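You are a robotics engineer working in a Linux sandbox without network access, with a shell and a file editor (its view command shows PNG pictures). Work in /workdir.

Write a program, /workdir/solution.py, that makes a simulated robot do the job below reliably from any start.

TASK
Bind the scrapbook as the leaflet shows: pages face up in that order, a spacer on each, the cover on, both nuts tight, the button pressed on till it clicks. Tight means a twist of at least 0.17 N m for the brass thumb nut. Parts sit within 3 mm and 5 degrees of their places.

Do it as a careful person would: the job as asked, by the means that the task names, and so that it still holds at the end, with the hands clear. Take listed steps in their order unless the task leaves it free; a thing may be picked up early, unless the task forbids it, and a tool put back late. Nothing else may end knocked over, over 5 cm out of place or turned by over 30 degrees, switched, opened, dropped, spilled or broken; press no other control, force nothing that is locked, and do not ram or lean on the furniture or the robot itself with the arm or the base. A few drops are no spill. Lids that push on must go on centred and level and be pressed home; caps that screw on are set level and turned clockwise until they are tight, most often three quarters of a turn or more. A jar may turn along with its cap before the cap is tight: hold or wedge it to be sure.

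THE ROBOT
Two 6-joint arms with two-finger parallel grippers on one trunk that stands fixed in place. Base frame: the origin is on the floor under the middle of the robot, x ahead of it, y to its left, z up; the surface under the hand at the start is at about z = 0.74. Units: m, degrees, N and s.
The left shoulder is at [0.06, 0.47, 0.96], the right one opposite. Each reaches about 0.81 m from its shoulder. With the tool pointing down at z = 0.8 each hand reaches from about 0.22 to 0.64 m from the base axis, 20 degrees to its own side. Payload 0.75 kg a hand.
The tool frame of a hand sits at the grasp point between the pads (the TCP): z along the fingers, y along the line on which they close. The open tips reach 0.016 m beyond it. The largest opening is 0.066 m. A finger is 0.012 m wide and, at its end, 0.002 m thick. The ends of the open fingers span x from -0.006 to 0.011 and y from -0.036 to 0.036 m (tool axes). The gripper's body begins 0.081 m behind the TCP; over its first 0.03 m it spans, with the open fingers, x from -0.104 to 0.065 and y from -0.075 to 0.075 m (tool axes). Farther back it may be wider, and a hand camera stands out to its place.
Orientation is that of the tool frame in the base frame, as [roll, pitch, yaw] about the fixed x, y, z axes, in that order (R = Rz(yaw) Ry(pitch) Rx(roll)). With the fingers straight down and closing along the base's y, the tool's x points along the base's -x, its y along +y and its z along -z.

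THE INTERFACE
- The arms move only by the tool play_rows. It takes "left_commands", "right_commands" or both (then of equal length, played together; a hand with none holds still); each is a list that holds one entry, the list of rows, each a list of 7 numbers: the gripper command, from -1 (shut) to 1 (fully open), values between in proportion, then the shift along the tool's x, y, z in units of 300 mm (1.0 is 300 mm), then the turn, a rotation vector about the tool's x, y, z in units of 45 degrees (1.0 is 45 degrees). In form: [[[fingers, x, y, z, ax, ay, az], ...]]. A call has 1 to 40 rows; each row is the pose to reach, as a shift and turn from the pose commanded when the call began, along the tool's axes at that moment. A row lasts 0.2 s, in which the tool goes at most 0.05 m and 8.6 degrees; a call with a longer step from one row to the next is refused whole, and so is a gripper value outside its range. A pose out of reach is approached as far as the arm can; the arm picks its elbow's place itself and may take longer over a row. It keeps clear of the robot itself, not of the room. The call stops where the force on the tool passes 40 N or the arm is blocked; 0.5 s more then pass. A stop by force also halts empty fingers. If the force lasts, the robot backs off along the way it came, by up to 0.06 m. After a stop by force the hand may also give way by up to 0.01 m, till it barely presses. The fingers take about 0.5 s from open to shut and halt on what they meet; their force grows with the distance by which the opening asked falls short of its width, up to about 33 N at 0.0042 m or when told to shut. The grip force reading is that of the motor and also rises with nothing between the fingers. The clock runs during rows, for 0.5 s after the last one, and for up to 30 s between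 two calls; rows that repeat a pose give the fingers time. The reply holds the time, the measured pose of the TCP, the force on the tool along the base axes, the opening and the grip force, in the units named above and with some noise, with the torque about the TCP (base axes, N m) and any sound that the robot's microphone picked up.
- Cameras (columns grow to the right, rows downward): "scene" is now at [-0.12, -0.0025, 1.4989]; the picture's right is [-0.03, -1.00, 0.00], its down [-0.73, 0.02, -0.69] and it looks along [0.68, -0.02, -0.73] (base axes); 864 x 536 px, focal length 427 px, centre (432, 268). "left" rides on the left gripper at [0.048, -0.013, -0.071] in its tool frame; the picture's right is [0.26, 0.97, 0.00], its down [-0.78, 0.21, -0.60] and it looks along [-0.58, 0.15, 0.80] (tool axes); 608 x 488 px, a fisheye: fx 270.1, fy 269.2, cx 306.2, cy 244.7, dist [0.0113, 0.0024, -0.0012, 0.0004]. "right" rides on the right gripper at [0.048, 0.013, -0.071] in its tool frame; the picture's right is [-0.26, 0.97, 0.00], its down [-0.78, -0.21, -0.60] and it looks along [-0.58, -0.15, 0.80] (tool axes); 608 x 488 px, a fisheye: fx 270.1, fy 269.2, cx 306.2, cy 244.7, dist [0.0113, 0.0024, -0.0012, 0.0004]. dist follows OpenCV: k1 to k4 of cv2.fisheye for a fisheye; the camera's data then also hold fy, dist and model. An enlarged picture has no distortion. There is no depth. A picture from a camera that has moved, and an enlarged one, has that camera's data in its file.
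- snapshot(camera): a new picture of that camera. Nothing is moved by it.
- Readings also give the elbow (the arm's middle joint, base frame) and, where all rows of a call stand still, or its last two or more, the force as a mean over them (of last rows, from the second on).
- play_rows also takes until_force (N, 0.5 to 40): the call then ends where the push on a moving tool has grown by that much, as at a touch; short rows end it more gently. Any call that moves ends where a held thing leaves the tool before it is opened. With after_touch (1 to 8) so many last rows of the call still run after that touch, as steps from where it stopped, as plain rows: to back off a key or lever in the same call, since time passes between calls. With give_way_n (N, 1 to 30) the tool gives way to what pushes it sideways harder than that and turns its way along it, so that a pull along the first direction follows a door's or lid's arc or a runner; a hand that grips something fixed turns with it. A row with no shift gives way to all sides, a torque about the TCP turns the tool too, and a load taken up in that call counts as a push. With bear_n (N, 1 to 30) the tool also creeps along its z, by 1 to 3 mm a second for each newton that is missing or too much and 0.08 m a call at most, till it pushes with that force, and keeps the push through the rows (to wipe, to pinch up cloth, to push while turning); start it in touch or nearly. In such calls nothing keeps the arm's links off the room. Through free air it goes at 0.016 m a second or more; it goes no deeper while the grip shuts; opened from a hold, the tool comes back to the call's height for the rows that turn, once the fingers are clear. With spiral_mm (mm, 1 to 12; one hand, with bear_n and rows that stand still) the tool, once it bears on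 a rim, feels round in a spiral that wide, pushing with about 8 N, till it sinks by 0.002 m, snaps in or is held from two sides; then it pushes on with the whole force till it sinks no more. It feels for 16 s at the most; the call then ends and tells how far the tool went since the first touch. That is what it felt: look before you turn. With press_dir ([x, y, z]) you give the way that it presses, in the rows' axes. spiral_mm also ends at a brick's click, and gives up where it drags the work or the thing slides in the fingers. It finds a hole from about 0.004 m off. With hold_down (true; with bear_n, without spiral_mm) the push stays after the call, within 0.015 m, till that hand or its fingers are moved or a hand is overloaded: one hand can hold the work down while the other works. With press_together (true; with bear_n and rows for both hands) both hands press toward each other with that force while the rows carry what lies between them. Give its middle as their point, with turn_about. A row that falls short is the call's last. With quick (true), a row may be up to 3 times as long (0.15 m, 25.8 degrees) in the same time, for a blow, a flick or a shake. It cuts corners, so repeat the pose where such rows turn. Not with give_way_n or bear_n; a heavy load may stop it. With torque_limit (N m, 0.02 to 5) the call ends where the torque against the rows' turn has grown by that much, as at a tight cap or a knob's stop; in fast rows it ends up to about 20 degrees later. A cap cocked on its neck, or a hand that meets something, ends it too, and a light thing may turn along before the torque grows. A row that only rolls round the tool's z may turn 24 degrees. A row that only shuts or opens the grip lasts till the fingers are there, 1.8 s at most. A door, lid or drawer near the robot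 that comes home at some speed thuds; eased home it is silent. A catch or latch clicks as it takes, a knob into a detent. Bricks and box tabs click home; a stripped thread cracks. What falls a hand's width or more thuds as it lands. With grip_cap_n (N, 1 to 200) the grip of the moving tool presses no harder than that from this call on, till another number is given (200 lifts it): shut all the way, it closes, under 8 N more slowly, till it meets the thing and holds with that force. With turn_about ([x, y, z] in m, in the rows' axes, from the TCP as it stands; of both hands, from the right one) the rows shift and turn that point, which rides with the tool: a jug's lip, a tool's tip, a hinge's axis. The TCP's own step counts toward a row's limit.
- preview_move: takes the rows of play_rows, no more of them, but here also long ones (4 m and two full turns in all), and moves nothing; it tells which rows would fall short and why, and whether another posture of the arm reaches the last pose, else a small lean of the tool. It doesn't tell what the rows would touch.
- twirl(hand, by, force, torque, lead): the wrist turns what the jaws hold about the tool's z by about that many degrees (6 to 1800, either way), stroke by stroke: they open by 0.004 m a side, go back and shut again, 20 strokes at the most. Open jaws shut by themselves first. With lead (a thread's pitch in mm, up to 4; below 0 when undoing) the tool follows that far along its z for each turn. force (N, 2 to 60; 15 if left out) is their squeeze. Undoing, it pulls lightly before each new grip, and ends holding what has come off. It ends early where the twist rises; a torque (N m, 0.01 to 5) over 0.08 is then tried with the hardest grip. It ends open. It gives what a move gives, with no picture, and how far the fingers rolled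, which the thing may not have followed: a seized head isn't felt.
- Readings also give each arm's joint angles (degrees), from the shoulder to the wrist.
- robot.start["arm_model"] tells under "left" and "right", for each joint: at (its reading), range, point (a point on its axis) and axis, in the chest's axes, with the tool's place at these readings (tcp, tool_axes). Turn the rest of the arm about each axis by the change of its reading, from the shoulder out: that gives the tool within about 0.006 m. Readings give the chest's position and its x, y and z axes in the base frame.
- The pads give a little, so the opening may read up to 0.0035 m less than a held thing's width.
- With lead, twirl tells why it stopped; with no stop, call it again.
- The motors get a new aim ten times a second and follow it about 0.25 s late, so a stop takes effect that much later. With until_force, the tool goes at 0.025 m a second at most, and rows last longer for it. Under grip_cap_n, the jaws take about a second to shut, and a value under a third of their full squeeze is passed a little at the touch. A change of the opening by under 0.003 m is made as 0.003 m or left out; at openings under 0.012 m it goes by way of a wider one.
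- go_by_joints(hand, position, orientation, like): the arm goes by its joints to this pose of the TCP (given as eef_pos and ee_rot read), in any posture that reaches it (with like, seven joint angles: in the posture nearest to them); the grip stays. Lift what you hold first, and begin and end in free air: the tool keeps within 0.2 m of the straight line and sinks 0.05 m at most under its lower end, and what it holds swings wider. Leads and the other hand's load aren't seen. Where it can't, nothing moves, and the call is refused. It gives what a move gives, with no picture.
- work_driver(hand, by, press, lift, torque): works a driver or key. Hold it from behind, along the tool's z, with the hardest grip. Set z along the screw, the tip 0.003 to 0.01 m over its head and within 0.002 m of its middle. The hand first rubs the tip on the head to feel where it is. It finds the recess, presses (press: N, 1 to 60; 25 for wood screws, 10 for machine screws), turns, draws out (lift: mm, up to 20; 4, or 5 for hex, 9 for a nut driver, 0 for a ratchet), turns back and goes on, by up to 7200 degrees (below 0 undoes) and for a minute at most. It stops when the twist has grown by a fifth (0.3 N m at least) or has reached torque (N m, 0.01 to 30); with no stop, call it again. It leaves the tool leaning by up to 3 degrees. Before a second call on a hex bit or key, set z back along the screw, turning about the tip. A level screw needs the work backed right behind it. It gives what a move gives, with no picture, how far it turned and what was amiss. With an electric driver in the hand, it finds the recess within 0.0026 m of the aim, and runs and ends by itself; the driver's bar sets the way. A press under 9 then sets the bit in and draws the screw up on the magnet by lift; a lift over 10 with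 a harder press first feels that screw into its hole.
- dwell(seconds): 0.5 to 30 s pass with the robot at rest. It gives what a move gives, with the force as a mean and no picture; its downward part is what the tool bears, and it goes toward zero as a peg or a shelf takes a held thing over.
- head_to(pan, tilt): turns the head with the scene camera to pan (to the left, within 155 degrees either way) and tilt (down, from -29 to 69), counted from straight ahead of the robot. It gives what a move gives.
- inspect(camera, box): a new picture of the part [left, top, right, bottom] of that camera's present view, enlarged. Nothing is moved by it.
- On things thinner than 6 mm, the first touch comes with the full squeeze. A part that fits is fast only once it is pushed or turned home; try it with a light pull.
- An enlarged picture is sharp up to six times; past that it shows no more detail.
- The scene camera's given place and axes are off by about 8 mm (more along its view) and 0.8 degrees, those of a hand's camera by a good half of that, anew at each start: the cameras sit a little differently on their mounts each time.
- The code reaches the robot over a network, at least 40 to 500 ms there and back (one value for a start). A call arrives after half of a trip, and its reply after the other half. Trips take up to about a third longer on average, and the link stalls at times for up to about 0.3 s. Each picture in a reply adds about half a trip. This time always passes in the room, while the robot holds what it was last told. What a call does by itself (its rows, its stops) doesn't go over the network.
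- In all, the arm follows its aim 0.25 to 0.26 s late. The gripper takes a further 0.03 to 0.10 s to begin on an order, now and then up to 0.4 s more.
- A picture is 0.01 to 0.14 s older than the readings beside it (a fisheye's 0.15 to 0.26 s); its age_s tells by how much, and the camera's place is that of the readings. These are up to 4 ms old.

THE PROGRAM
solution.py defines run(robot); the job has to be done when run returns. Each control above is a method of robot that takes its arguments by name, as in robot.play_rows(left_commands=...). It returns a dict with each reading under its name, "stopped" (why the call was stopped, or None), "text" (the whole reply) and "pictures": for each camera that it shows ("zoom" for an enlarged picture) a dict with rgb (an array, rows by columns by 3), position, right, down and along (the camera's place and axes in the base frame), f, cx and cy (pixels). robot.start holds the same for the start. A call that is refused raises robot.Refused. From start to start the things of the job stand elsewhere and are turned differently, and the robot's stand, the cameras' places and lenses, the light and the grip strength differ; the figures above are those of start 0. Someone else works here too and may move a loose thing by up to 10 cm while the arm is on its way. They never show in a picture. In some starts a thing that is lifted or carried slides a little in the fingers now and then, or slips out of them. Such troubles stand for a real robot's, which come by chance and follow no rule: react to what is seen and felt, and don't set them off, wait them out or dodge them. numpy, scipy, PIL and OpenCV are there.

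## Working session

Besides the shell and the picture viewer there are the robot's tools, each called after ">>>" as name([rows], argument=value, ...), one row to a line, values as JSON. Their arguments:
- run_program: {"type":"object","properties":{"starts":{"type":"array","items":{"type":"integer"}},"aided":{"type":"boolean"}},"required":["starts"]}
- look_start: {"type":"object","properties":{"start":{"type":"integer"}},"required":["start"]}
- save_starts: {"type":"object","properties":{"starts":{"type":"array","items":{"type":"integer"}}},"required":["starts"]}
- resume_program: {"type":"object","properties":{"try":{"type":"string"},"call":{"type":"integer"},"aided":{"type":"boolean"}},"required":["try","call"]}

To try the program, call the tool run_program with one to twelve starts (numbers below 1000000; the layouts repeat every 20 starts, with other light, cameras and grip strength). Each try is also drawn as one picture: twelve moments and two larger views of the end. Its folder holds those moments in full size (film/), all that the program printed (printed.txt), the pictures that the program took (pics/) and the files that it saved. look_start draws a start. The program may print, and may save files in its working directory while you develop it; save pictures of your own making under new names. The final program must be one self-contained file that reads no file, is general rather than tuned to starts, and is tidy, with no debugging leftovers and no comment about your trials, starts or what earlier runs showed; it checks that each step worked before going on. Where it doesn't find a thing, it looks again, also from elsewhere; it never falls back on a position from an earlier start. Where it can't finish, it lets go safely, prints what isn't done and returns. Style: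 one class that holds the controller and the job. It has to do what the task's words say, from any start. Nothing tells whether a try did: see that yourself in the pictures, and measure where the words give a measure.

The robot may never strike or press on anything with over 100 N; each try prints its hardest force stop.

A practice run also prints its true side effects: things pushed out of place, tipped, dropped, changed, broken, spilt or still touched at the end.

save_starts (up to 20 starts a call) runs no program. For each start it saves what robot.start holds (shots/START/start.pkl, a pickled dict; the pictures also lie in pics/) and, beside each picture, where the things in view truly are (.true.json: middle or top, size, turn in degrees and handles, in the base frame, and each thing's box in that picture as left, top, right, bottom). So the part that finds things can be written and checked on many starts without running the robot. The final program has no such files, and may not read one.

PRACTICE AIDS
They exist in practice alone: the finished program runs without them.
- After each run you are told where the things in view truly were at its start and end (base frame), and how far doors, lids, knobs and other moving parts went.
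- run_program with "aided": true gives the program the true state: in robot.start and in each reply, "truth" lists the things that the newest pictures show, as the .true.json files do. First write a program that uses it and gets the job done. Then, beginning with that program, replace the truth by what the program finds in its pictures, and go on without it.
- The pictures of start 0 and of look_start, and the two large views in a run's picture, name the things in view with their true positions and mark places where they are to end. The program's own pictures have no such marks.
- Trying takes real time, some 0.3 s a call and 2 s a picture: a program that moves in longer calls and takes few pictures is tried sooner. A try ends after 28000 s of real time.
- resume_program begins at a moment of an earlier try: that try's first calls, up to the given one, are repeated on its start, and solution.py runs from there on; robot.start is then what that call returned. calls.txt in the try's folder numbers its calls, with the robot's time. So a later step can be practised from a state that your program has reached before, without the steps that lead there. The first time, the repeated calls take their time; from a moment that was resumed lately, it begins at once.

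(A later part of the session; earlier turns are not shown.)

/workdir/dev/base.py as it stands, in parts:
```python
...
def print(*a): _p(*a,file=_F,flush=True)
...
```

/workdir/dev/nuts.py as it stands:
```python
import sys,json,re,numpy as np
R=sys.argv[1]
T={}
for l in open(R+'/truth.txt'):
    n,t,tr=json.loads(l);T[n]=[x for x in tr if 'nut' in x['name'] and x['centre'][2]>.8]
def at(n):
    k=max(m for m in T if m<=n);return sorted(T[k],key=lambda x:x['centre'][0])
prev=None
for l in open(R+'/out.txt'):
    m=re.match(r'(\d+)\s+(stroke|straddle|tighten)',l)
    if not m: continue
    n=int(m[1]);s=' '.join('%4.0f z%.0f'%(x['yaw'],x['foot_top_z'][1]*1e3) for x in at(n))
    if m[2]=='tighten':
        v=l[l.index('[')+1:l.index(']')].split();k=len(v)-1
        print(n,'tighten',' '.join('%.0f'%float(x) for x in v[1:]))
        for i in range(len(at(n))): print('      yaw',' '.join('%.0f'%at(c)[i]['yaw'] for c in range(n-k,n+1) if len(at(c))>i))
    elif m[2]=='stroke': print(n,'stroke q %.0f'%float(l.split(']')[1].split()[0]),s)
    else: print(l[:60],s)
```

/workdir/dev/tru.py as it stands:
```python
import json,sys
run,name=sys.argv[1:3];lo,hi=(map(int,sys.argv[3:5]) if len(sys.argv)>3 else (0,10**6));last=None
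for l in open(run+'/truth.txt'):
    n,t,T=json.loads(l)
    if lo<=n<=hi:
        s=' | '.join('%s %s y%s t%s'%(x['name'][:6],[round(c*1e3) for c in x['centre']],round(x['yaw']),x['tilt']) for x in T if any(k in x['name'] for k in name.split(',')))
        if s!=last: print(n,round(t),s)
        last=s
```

```bash
cd /workdir; for s in 63 66 68 70 72; do echo == $s; python3 dev/nuts.py runs/035_start$s | grep -v straddle | grep -vE "stroke q 16[3-7]" | python3 -c "
import sys
for l in sys.stdin:
    if 'yaw' in l:
        v=[int(x) for x in l.split()[1:]]
        if max(v)-min(v)<=1 : l='      still %d\n'%v[0]
    print(l,end='')"; done
```

```text
== 63
623 stroke q 106 -180 z826
639 tighten 175 238 255 337
      yaw -180 180 179 177 174
679 stroke q 123  175 z826 -101 z826
692 tighten 281
      still 175
      still -101
712 tighten 143 174 173 332
      yaw 175 174 174 174 173
      still -102
== 66
599 stroke q 120   77 z826
617 tighten 181 193 198 32 194 299
      yaw 77 76 76 75 75 75 75
653 stroke q 125   76 z826   -7 z826
671 tighten 258 219 12 208 244 321
      still 76
      yaw -7 -8 -8 -8 -8 -9 -10
688 tighten 330
      still 75
      still -10
== 68
595 stroke q -161  -28 z828
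626 tighten 65 2 -9 8 -32 -23 61 70 -33 27 17 40 6 5 56 96 37 90 -10
      yaw -28 -31 -35 -39 -43 -47 -51 -55 -59 -63 -67 -71 -75 -79 -83 -87 -91 -95 -99 -103
643 stroke q 49    6 z826
657 tighten 217 278
      yaw 6 5 4
693 stroke q 91    5 z826  137 z826
714 tighten 172 146 120 50 26 171 271
      still 5
      still 137
729 tighten 306
      still 5
      still 136
== 70
636 stroke q 114   36 z826
649 tighten 278
      still 36
683 stroke q 99   35 z826  173 z826
715 tighten 121 70 67 64 81 34 46 82 29 40 30 62 13 59 53 52 72 25 118
      still 35
      yaw 174 173 171 167 163 159 155 151 147 143 142 139 136 131 128 124 120 116 113 109
724 stroke q 28   35 z826  110 z826
751 tighten 144 39 26 66 201 261 222 181 128 19 37 52 258 339
      still 35
      still 110
766 tighten 184 286
      yaw 34 32 29
      still 109
== 72
567 stroke q 66  157 z831
598 tighten 34 34 64 34 55 74 55 45 55 36 96 46 44 65 105 54 85 56 84
      yaw 157 153 149 145 141 137 133 129 125 121 117 113 109 105 101 97 93 89 85 81
612 stroke q 159   53 z826
634 tighten 140 198 186 156 187 177 218 227 267 278
      yaw 53 50 47 44 44 44 42 38 35 32 29
678 stroke q 150   32 z826 -127 z832
709 tighten 25 73 24 49 14 28 28 19 -10 8 50 20 31 51 11 40 33 50 49
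      still 31
      yaw -127 -131 -135 -138 -143 -147 -151 -155 -159 -163 -167 -171 -175 -179 177 173 169 165 161 157
723 stroke q -65   32 z826 -109 z826
738 tighten 330
      still 32
      yaw -109 -111
756 tighten 219 306
      yaw 31 31 29
      still -111
```

```bash
cd /workdir; for s in 74 78 80; do echo == $s; python3 dev/nuts.py runs/035_start$s | grep -v straddle | grep -vE "stroke q 16[3-7]" | python3 -c "
import sys
for l in sys.stdin:
    if 'yaw' in l:
        v=[int(x) for x in l.split()[1:]]
        if max(v)-min(v)<=1 : l='      still %d\n'%v[0]
    print(l,end='')"; done; ls runs/035_start64/film | head -30; cat runs/035_start64/printed.txt | tail; ls runs/035_start64/*.ckpt
```

```text
== 74
607 stroke q 110 -178 z826
624 tighten 240 350
      still -178
660 stroke q 117 -179 z826   71 z826
673 tighten 349
      still -179
      yaw 72 70
692 tighten 159 275
      yaw -179 -180 179
      still 70
== 78
618 stroke q -159  -56 z827
650 tighten 11 29 40 21 14 12 20 30 60 51 58 12 102 38 42 39 34 23 8
      yaw -56 -60 -64 -68 -72 -76 -80 -84 -88 -92 -96 -100 -104 -108 -112 -116 -120 -124 -128 -132
663 stroke q 63  -73 z826
678 tighten 210 272
      still -74
713 stroke q 9  -75 z826  -34 z831
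747 tighten 63 34 83 74 65 27 50 34 82 4 103 30 64 52 88 74 53 51 53
      still -74
      yaw -34 -38 -42 -46 -49 -54 -57 -61 -65 -69 -74 -77 -82 -85 -89 -93 -97 -101 -105 -109
759 stroke q -163  -74 z826 -174 z826
790 tighten 33 90 33 25 110 53 74 17 25 10 15 42 22 73 69 47 12 81 5
      still -73
      yaw -174 -178 178 174 170 166 162 158 154 150 146 142 138 134 130 126 122 118 114 110
802 stroke q 153  -72 z826 -100 z826
822 tighten 265 235 149 169 250 321
      still -72
      yaw -100 -101 -101 -101 -101 -102 -103
842 tighten 200 205 146 61 118 223 315
      yaw -73 -75 -75 -75 -76 -76 -78 -81
      still -103
== 80
669 stroke q 7  169 z828
702 tighten 69 49 107 -5 37 34 61 59 30 -18 49 61 48 -9 70 28 28 75 121
      yaw 170 167 162 158 155 150 146 142 138 134 130 127 122 118 114 110 106 103 98 95
712 stroke q -130    1 z826
728 tighten 190 250 296
      yaw 1 1 0 -1
766 stroke q 111    0 z826   39 z826
781 tighten 249 295
      still 0
      yaw 39 38 36
797 tighten 186 277
      still -1
      still 36
00_0s.png
01_55s.png
02_98s.png
03_158s.png
04_255s.png
05_398s.png
06_550s.png
07_760s.png
08_941s.png
09_1160s.png
10_1355s.png
11_1619s.png
The scrapbook is bound.
runs/035_start64/begin.ckpt
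runs/035_start64/book.ckpt
runs/035_start64/button.ckpt
runs/035_start64/cal.ckpt
runs/035_start64/end.ckpt
runs/035_start64/gathered.ckpt
runs/035_start64/nuts.ckpt
runs/035_start64/s04.ckpt
runs/035_start64/s12.ckpt
runs/035_start64/s15.ckpt
runs/035_start64/s23.ckpt
runs/035_start64/s26.ckpt
runs/035_start64/s34.ckpt
runs/035_start64/s37.ckpt
runs/035_start64/s45.ckpt
runs/035_start64/s48.ckpt
runs/035_start64/s56.ckpt
runs/035_start64/s59.ckpt
```

```bash
cd /workdir; for r in runs/035_*; do echo "== $r tips $(grep -c 'at tips' $r/out.txt) hops $(grep -c ' hop ' $r/out.txt) surveys $(grep -c ' survey ' $r/out.txt) $(grep -E 'calib' $r/out.txt | awk '{printf "%s ",$3}')"; grep -E "threaded|seated" $r/out.txt | python3 -c "
import sys,re,numpy as np
for l in sys.stdin:
    v=[np.array(x.split(),float) for x in re.findall(r'\[([^\]]*)\]',l)]
    if np.abs(v[0]).max()>1.6 or np.abs(v[2]).max()>7: print('   ',l.strip())"; python3 dev/tru.py $r "back c" | awk '{print $5,$6,$7,$8}' | uniq -c | awk '$1>12' | tr '\n' ';' | tr -s ' '; echo; done; sed -n 60,189p src/10_edges.py
```

```text
== runs/035_start62 tips 14 hops 5 surveys 5 0.51 0.50 
    561   threaded l miss [ 1.2 -0.2  2. ] [ 0.3 -0.6 -0.1]  F [-3.  2.  1.] gap 50.8 D 534
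    646   threaded l miss [-0.4 -0.  -0.5] [0.4 0.2 0.2]  F [ 0.  1. 11.] gap 22.3 D 543

== runs/035_start63 tips 14 hops 7 surveys 6 0.43 0.63 
    748   threaded l miss [-0.5  1.1 -0.4] [0.2 0.4 0.2]  F [-2.  2. 11.] gap 25.0 D 524

== runs/035_start64 tips 14 hops 4 surveys 7 0.62 0.51 
    560   threaded l miss [-1.3  0.4  4.8] [0.4 0.  0.2]  F [ 1. -1.  3.] gap 50.9 D 522

== runs/035_start66 tips 14 hops 7 surveys 5 0.53 0.54 
    722   threaded l miss [-0.5 -0.1 -0.4] [-0.2  0.1  0.1]  F [-1.  1.  8.] gap 24.4 D 520

== runs/035_start67 tips 4 hops 13 surveys 8 0.57 0.56 

== runs/035_start68 tips 14 hops 6 surveys 4 0.48 0.48 
    162   seated l miss [ 0.3  1.  -0.4] [-0.3  0.1  0.5]  F [-2.  2.  8.] gap 19.0 D 506
    590   threaded l miss [-0.8 -0.1 -0.5] [ 0.1 -0.4 -0.2]  F [-3.  4. 13.] gap 22.9 D 483

== runs/035_start70 tips 14 hops 6 surveys 8 0.46 0.56 
    160   seated l miss [-0.1  1.7  0.5] [-0.  -0.4  0.7]  F [ 0. -0.  4.] gap 53.2 D 528
    260   seated l miss [ 1.2  1.7 -0.1] [ 0.7 -0.6  1. ]  F [ 2. -2.  2.] gap 18.8 D 438
    627   threaded l miss [-0.   0.6 -0.4] [ 0.1 -0.4  0.3]  F [2. 0. 8.] gap 22.7 D 501

== runs/035_start72 tips 14 hops 4 surveys 3 0.37 0.73 
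    564   threaded l miss [-1.   0.1 -0.5] [ 0.1  0.2 -0.2]  F [-1.  2. 19.] gap 22.9 D 487
    675   threaded l miss [-0.9 -0.2 -0.5] [0.6 0.3 0.2]  F [ 0.  1. 15.] gap 22.2 D 539

== runs/035_start73 tips 10 hops 9 surveys 15 0.58 0.69 

== runs/035_start74 tips 14 hops 5 surveys 5 0.48 0.48 

== runs/035_start78 tips 14 hops 6 surveys 4 0.38 0.74 
    239   seated l miss [-1.8  0.5  0.6] [-0.2  0.3 -0.1]  F [ 0. -2.  4.] gap 18.9 D 429
    710   threaded l miss [-0.9 -0.4 -0.7] [ 0.3 -0.3  0.1]  F [-3.  2. 11.] gap 22.2 D 539

== runs/035_start80 tips 15 hops 6 surveys 7 0.43 0.52 
    317   threaded l miss [ 1.1 -0.2  1.7] [ 0.2 -0.5 -0. ]  F [-1.  1.  2.] gap 19.1 D 500
    663   threaded l miss [-0.1 -0.  -0.4] [-0.  -0.1 -0.4]  F [ 0.  1. 13.] gap 22.8 D 476


def disc(radius):
    return cv2.getStructuringElement(cv2.MORPH_ELLIPSE, (2 * radius + 1, 2 * radius + 1))


def tinted(rgb, tint):
    """Where the colours have the tint: hue, hue tolerance, saturation range and brightness range."""
    hue, spread, saturation, brightness = tint
    h, s, v = np.moveaxis(cv2.cvtColor(rgb, cv2.COLOR_RGB2HSV), -1, 0)
    return ((np.abs(wrapped(h - hue, 360)) <= spread) & (s >= saturation[0]) & (s <= saturation[1])
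            & (v >= brightness[0]) & (v <= brightness[1]))


# ---------------------------------------------------------------- edge models
# A model has a row for each point on an edge: the point, the edge's direction, the normals of the
# two faces that meet there and, for the outline of a round side, its offset from the axis.

def edge(start, end, face, other, spacing, bulge=0.0):
    start, end = np.array(start, float), np.array(end, float)
    length = np.linalg.norm(end - start)
    count = max(1, round(length / spacing))
    return np.array([[*(start + (end - start) * (k + 0.5) / count), *(end - start) / length, *face, *other, bulge]
                     for k in range(count)])


def prism(corners, bottom, top, spacing, foot=True):
    """The edges of an upright prism whose corners run anticlockwise."""
    edges = []
    for a, b in zip(corners, np.roll(corners, -1, axis=0)):
        side = np.r_[b[1] - a[1], a[0] - b[0], 0] / np.linalg.norm(np.subtract(b, a))
        edges.append(edge((*a, top), (*b, top), side, (0, 0, 1), spacing))
        if foot:
            edges.append(edge((*a, bottom), (*b, bottom), side, (0, 0, -1), 2 * spacing))
    return np.vstack(edges)


def oblong(length, width, x=0.0, y=0.0):
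    return np.array([(1, 1), (-1, 1), (-1, -1), (1, -1)]) * (length / 2, width / 2) + (x, y)


def circle(radius, count, x=0.0, y=0.0):
    angles = np.arange(count) * 2 * np.pi / count
    return radius * np.c_[np.cos(angles), np.sin(angles)] + (x, y)


def rim(radius, centre, count=16, up=1, outer=False):
    """A round edge in a level face: of a hole or, if outer, of a round side."""
    return np.array([[*(np.r_[x, y, 0] * radius + centre), -y, x, 0, 0, 0, up, *((x, y, 0) if outer else (0, 0, up)), 0]
                     for x, y in circle(1, count)])


def rod(radius, x, y, bottom, top, spacing):
    return np.vstack([edge((x, y, bottom), (x, y, top), (0, 0, 0), (0, 0, 0), spacing, side * radius)
                      for side in (-1, 1)])


def placed(model, frame):
    turned = (model[:, :12].reshape(-1, 4, 3) @ frame[:3, :3].T).reshape(-1, 12)
    turned[:, :3] += frame[:3, 3]
    return np.c_[turned, model[:, 12]]


def visible_edges(view, model, at):
    """Points (in the model's frame) of the edges in sight, and the normals to them in the picture."""
    sight = carry(inverse(at), view.frame[:3, 3]) - model[:, :3]
    sight /= np.linalg.norm(sight, axis=1)[:, None]
    across = np.cross(model[:, 3:6], sight)
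    slant = np.linalg.norm(across, axis=1)
    points = model[:, :3] + across * (model[:, 12] / (slant + 1e-9))[:, None]
    facing = (np.einsum('nfk,nk->nf', model[:, 6:12].reshape(-1, 2, 3), sight) > 0.02).any(axis=1)
    seen = (facing | (model[:, 12] != 0)) & (slant > 0.1) & shown(view, carry(at, points))
    points = points[seen]
    along = project(view, carry(at, points + 1e-4 * model[seen, 3:6])) - project(view, carry(at, points))
    along /= np.linalg.norm(along, axis=1)[:, None]
    return points, np.c_[along[:, 1], -along[:, 0]]


def edges_near(view, pixels, normals, reach):
    """Offsets along the normals and strengths of the strongest edges within reach of each pixel."""
    offsets = np.arange(-reach - 1, reach + 1.1, 0.5 if reach < 8 else 1.0)
    lines = pixels[:, None] + offsets[:, None] * normals[:, None]
    along = np.c_[-normals[:, 1], normals[:, 0]][:, None]
    change = sum(sample(view.colour, lines + k * along + 0.6 * normals[:, None])
                 - sample(view.colour, lines + k * along - 0.6 * normals[:, None]) for k in (-1.3, 0, 1.3))
    slope = np.linalg.norm(change, axis=2) / 3.6 * sample(view.clear, lines, cv2.INTER_NEAREST)
    before, here, after = slope[:, :-2], slope[:, 1:-1], slope[:, 2:]
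    peaks = np.where((here > before) & (here >= after) & (before > 0) & (after > 0), here, 0)
    exact = offsets[1:-1] + (offsets[1] - offsets[0]) * (after - before) / (2 * (2 * here - before - after) + 1e-6)
    best = np.argsort(-peaks, axis=1)[:, :3 + reach // 5]
    strength = np.take_along_axis(peaks, best, axis=1)
    return np.take_along_axis(exact, best, axis=1), strength ** 2 / (strength ** 2 + FAINT ** 2)


def fit(view, model, guess, spread, tries=40):
    """The pose near the guess at which the model's edges lie on edges of the picture.

    The spread is the guess's uncertainty: six deviations in the model's frame or a matrix of such twists.
    The result has the pose, the share of the edges that were found, their number and the information on the pose.
    """
    basis = np.diag(spread) if np.ndim(spread) == 1 else np.asarray(spread)
    state = np.zeros(basis.shape[1])
    for stage in range(3):
        at = guess @ step(basis @ state)
        points, normals = visible_edges(view, model, at)
        if len(points) < 12:
            return Record(at=guess, share=0.0, count=0, information=np.zeros((6, 6)))
        pixels = project(view, carry(at, points))
        slopes = np.array([((project(view, carry(at @ step(1e-4 * unit), points)) - pixels) * normals).sum(axis=1)
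                           for unit in np.eye(6)]).T / 1e-4
        jacobian = slopes @ basis
        wide = np.percentile(np.linalg.norm(jacobian, axis=1), 80)
        reach = int(np.clip(2.5 * wide, 4, 60)) if stage == 0 else 4
        offsets, strengths = edges_near(view, pixels, normals, reach)
        offsets += (jacobian @ state)[:, None]
        states = np.random.default_rng(0).normal(size=(tries if stage == 0 else 1, len(state)))
        states[0] = state
        weight = min(0.5, 60 / len(points))
        for blur in np.r_[np.geomspace(max(reach / 6, 1.0), 0.6, 9), 0.6, 0.6]:
            misses = offsets - (states @ jacobian.T)[..., None]
            pulls = strengths * np.exp(-0.5 * np.minimum((misses / blur) ** 2, 50))
            found = pulls.sum(axis=2)
            trust = weight / blur ** 2 / (found + 0.15)
            curvature = (jacobian.T * (trust * found)[:, None]) @ jacobian + np.eye(len(state))
            pull = (trust * (pulls * misses).sum(axis=2)) @ jacobian - states
            states += np.linalg.solve(curvature, pull[..., None])[..., 0]
        best = np.argmax(weight * np.log(found + 0.15).sum(axis=1) - 0.5 * (states ** 2).sum(axis=1))
        state = states[best]
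    hits = ((np.abs(misses[best]) < 1.0) & (strengths > 0.3)).any(axis=1)
    return Record(at=guess @ step(basis @ state), share=hits.mean(), count=int(hits.sum()),
                  information=(slopes.T * (trust * found)[best]) @ slopes)
```

View /workdir/runs/035_start64/film.png

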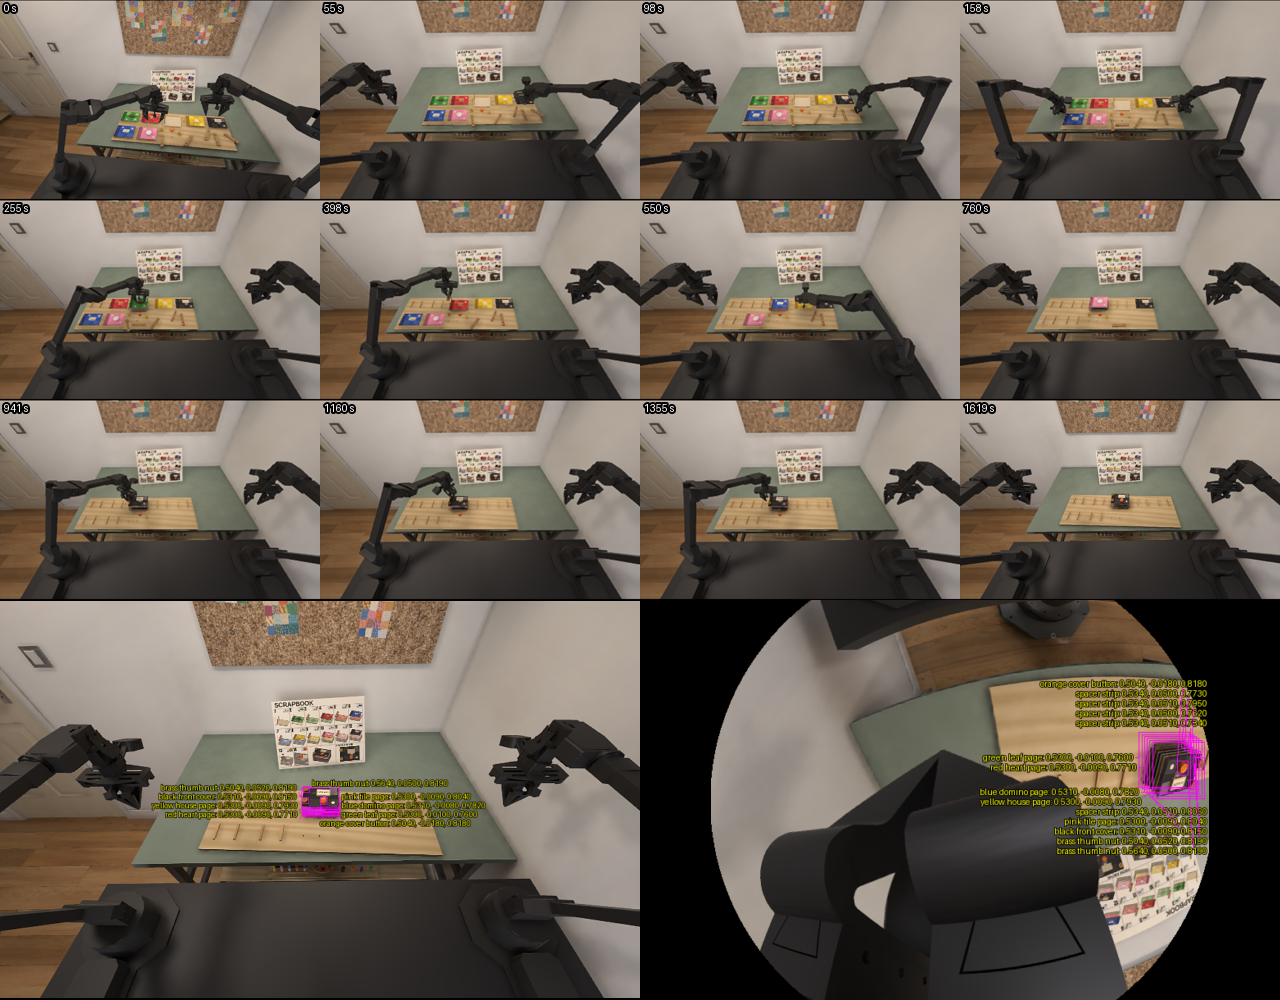

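```bash
cd /workdir; cat src/00_geom.py; sed -n 1,60p src/10_edges.py; cat dev/v1.py
```

```text
"""Binds the scrapbook: stacks pages and spacers on the posts, adds the cover, the nuts and the button."""
from itertools import permutations
from types import SimpleNamespace as Record

import cv2
import numpy as np
from scipy.optimize import least_squares
from scipy.spatial.transform import Rotation

HANDS = ('left', 'right')
JOINTS = [0, 1, 3, 4, 5, 6]
MM = 0.001
DEG = np.pi / 180
ROW = np.array([0.3] * 3 + [45 * DEG] * 3)

Unfinished = RuntimeError


# ---------------------------------------------------------------- poses

def pose(position=(0, 0, 0), turn=(0, 0, 0)):
    """4 x 4 pose from a position and a rotation vector or matrix."""
    out = np.eye(4)
    turn = np.asarray(turn, float)
    out[:3, :3] = turn if turn.ndim == 2 else cv2.Rodrigues(turn)[0]
    out[:3, 3] = position
    return out


def step(twist):
    return pose(twist[:3], twist[3:])


def twist_of(frame):
    skew = np.array([frame[2, 1] - frame[1, 2], frame[0, 2] - frame[2, 0], frame[1, 0] - frame[0, 1]]) / 2
    sine, cosine = np.linalg.norm(skew), (np.trace(frame[:3, :3]) - 1) / 2
    if cosine < 0:
        return np.r_[frame[:3, 3], Rotation.from_matrix(frame[:3, :3]).as_rotvec()]
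    return np.r_[frame[:3, 3], skew * (np.arctan2(sine, cosine) / sine if sine > 1e-12 else 1)]


def inverse(frame):
    return pose(-frame[:3, :3].T @ frame[:3, 3], frame[:3, :3].T)


def carry(frame, points):
    return np.asarray(points) @ frame[:3, :3].T + frame[:3, 3]


def shifted(frame, x=0.0, y=0.0, z=0.0):
    """The frame moved along the base axes."""
    return pose((x, y, z)) @ frame


def flat(position, yaw):
    return pose(position, (0, 0, yaw))


def yaw_of(frame):
    return np.arctan2(frame[1, 0] - frame[0, 1], frame[0, 0] + frame[1, 1])


def tilt_of(frame):
    return np.arccos(np.clip(frame[2, 2], -1, 1))


def wrapped(angle, period=2 * np.pi):
    return (angle + period / 2) % period - period / 2


def squared_up(axes):
    u, _, v = np.linalg.svd(np.array(axes, float))
    return u @ v


def hand_down(position, yaw=0.0, lean=0.0):
    """Tool pose with the fingers down, leaning so that they point towards the yaw."""
    return flat(position, yaw) @ pose(turn=(0, np.pi - lean, 0))


def between(start, end, part):
    change = twist_of(inverse(start) @ end)
    return start @ step(change * part)


# ---------------------------------------------------------------- kinematics

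def chain(arm, q):
    """Tool pose and Jacobian of the arm model at the joint angles q."""
    frame, axes, points = np.eye(4), [], []
    for axis, point, angle in zip(arm.axes, arm.points, q - arm.home):
        axes.append(frame[:3, :3] @ axis)
        points.append(carry(frame, point))
        turn = cv2.Rodrigues(axis * angle)[0]
        frame = frame @ pose(point - turn @ point, turn)
    tool = frame @ arm.tool
    axes = np.array(axes)
    return tool, np.vstack([np.cross(axes, tool[:3, 3] - np.array(points)).T, axes.T])


def solve(arm, goal, q):
    """Joint angles near q at which the arm model has the goal pose."""
    q = np.array(q)
    for _ in range(40):
        tool, jacobian = chain(arm, q)
        miss = np.r_[goal[:3, 3] - tool[:3, 3], twist_of(pose(turn=goal[:3, :3] @ tool[:3, :3].T))[3:]]
        if np.abs(miss).max() < 1e-5:
            break
        change = np.linalg.solve(jacobian.T @ jacobian + 1e-5 * np.eye(6), jacobian.T @ miss)
        q += change * min(1, 0.3 / np.abs(change).max())
    return q


def true_tool(arm, q, errors=None):
    """Where the tool truly is at the readings q. The errors: joint offsets, base, camera mount."""
    errors = arm.errors if errors is None else errors
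    return arm.base @ step(errors[6:12]) @ inverse(arm.base) @ chain(arm, q + errors[:6])[0]


def true_camera(arm, q, errors=None):
    errors = arm.errors if errors is None else errors
    return true_tool(arm, q, errors) @ arm.mount @ step(errors[12:18])


def readings_for(arm, goal, q):
    """The readings near q at which the tool truly has the goal pose."""
    nominal = arm.base @ inverse(step(arm.errors[6:12])) @ inverse(arm.base) @ goal
    return solve(arm, nominal, q + arm.errors[:6]) - arm.errors[:6]


def posture_for(arm, goal):
    """The readings, elbow up, at which the tool truly has the goal pose."""
    outward = goal[:2, 3] - arm.base[:2, 3]
    heading = np.arctan2(outward[1], outward[0]) - arm.heading
    q = arm.home + np.r_[heading * arm.axes[0, 2], 0, 0, 0, 0, 0]
    q[5] += yaw_of(inverse(chain(arm, q)[0]) @ goal) * np.sign(arm.axes[5] @ arm.tool[:3, 2])
    return wrapped(readings_for(arm, goal, q))


def camera_pose(picture):
    return pose(picture['position'], squared_up([picture['right'], picture['down'], picture['along']]).T)


def read_pose(reply, hand):
    return pose(reply[hand + '_eef_pos'], Rotation.from_euler('xyz', reply[hand + '_ee_rot'], degrees=True).as_matrix())


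def new_arm(start, hand):
    model, chest = start['arm_model'][hand], pose(start['chest position'], squared_up(start['chest axes']).T)
    axes = np.array(model['axis'])[JOINTS] @ chest[:3, :3].T
    points = carry(chest, np.array(model['point'])[JOINTS])
    tool = chest @ pose(model['tcp'], squared_up(model['tool_axes']).T)
    home = np.radians(model['at'])[JOINTS]
    return Record(hand=hand, side=1 if hand == 'left' else -1, axes=axes / np.linalg.norm(axes, axis=1)[:, None],
                  heading=np.arctan2(*(tool[:3, 3] - points[1])[1::-1]), points=points, tool=tool, home=home, base=pose(points[1]), q=home.copy(), lag=np.zeros(6),
                  limits=np.radians(model['range'])[JOINTS], errors=np.zeros(18), sightings=[], opening=OPEN, load=None,
                  covariance=np.diag(ERROR_SPREAD ** 2),
                  mount=inverse(tool) @ camera_pose(start['pictures'][hand]))


# ---------------------------------------------------------------- pictures

def new_view(picture, frame, rgb=None):
    """A picture with its lens and its camera's pose. `clear` marks the pixels that show the work."""
    rgb = picture['rgb'] if rgb is None else rgb
    smooth = cv2.GaussianBlur(rgb.astype(np.float32), (0, 0), 0.6)
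    clear = np.zeros(rgb.shape[:2], np.uint8)
    clear[3:-3, 3:-3] = 1
    return Record(frame=frame, rgb=smooth, colour=smooth @ CONTRAST, clear=clear, dist=picture.get('dist'),
                  focal=np.array([picture['f'], picture.get('fy', picture['f'])]),
                  centre=np.array([picture['cx'], picture['cy']]) - 0.5)


def project(view, points):
    local = carry(inverse(view.frame), points)
    if view.dist is None:
        return local[:, :2] / np.maximum(local[:, 2:], 1e-3) * view.focal + view.centre
    radius = np.hypot(local[:, 0], local[:, 1]) + 1e-9
    angle = np.arctan2(radius, local[:, 2])
    bent = angle * np.polyval([*view.dist[::-1], 1], angle ** 2)
    return local[:, :2] * (bent / radius)[:, None] * view.focal + view.centre


def sample(image, pixels, mode=cv2.INTER_LINEAR):
    pixels = np.asarray(pixels, np.float32)
    return cv2.remap(image, pixels[..., 0], pixels[..., 1], mode)


def shown(view, points):
    """Which of the points lie in a clear part of the picture."""
    return sample(view.clear, project(view, points)[:, None], cv2.INTER_NEAREST)[:, 0] > 0


def hide(view, corners):
    """Marks what lies behind the convex body with these corners as not clear."""
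    if view.dist is not None:
        parts = np.linspace(0, 1, 9)[:, None, None]
        corners = (corners * parts + np.roll(corners, 1, axis=0) * (1 - parts)).reshape(-1, 3)
    cv2.fillConvexPoly(view.clear, cv2.convexHull(np.rint(project(view, corners)).astype(np.int32)), 0)


def hide_fingers(view, tool, gap):
    """Marks the fingers, whatever is dark right beside them and the lens's dark corners as not clear."""
    for side in (-1, 1):
        slices = np.array([[(x, side * (gap / 2 + y), TIP - height)
                            for x, y in [(back, 0), (front, 0), (front, thick), (back, thick)]]
                           for height, back, front, thick in FINGER])
        for lower, upper in zip(slices, slices[1:]):
            for part in np.linspace(0, 0.75, 4):
                hide(view, carry(tool, np.vstack([lower * (1 - k) + upper * k for k in (part, part + 0.25)])))
    beside = cv2.erode(view.clear, disc(14)) == 0
    beside[:20] = False
    view.clear[beside & (view.rgb.max(axis=2) < 60)] = 0
    rows, columns = np.indices(view.clear.shape)
    view.clear[np.hypot(columns - view.centre[0], rows - view.centre[1]) > 299] = 0
    view.clear = cv2.erode(view.clear, disc(2))


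exec(open('dev/lib.py').read())
def mosaic(pics):
    f=pics[0]['f'];ox=[-p['cx'] for p in pics];oy=[-p['cy'] for p in pics];x0,y0=min(ox),min(oy)
    W=int(max(o-x0+p['rgb'].shape[1] for o,p in zip(ox,pics)))+1;H=int(max(o-y0+p['rgb'].shape[0] for o,p in zip(oy,pics)))+1
    c=np.zeros((H,W,3),np.uint8)
    for p,a,b in zip(pics,ox,oy):
        a,b=round(a-x0),round(b-y0);c[b:b+p['rgb'].shape[0],a:a+p['rgb'].shape[1]]=p['rgb']
    return new_view(dict(pics[0],cx=-x0,cy=-y0),camera_pose(pics[0]),c)
def survey(L):
    v=mosaic([L[1]['pic'],L[2]['pic']]);b=find_board(v)
    lev=flat((*b[:2,3],BOARD_TOP),yaw_of(b));v.frame=lev@inverse(b)@v.frame
    return balanced(v,lev,1.0),lev
if __name__=='__main__':
  o=[]
  for s in map(int,sys.argv[1:]):
    d=pickle.load(open(f'runs/014_start{s}/log.pkl','rb'));L=d['log'];tr=L[0]['truth'];t0=time.time()
    v,lev=survey(L);tb=truth_of(d['start']['truth'],'board')[0];G=flat((*tb['centre'][:2],BOARD_TOP),0)@inverse(lev);v.frame=G@v.frame;lev=G@lev
    P=find_parts(v,lev);items=[(MODELS['board'],lev)];print(s,end=' ')
    er=[]
    for n in SHEETS:
        at=(P[n] or [None])[0]
        if at is None: print('  no',n);continue
        t=truth_of(tr,'front cover' if n=='cover' else n)[0];items.append((MODELS[n],at));er.append([*(at[:2,3]-t['centre'][:2])*1e3,(at[2,3]-.761)*1e3,wrapped(yaw_of(at)-t['yaw']*DEG)/DEG,tilt_of(at)/DEG])
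    print('  sheets mean',np.mean(er,0),'max',np.abs(er).max(0),end='')
    for n,ats,tn in (('spacer',P['spacer'],'spacer'),('nut',P['nut'],'nut'),('button',P['button'],'button')):
        T=truth_of(tr,tn);print('  ',n,len(ats),len(T),end=' ')
        for at in ats:
            t=min(T,key=lambda t:np.linalg.norm(at[:3,3]-t['centre']));items.append((MODELS[n],at));e=(at[:3,3]-t['centre'])*1e3-(0,0,{'nut':7,'button':5,'spacer':0}[n]);(np.abs(e).max()>1.3 or t['tilt']%180) and print(np.round(e,1),round(tilt_of(at)/DEG),t['tilt'],end='; ')
    print('  t',round(time.time()-t0,1));o.append(draw(v,items,1.5,(220,60,1450,440)))
  mont(o[:4],1)
```

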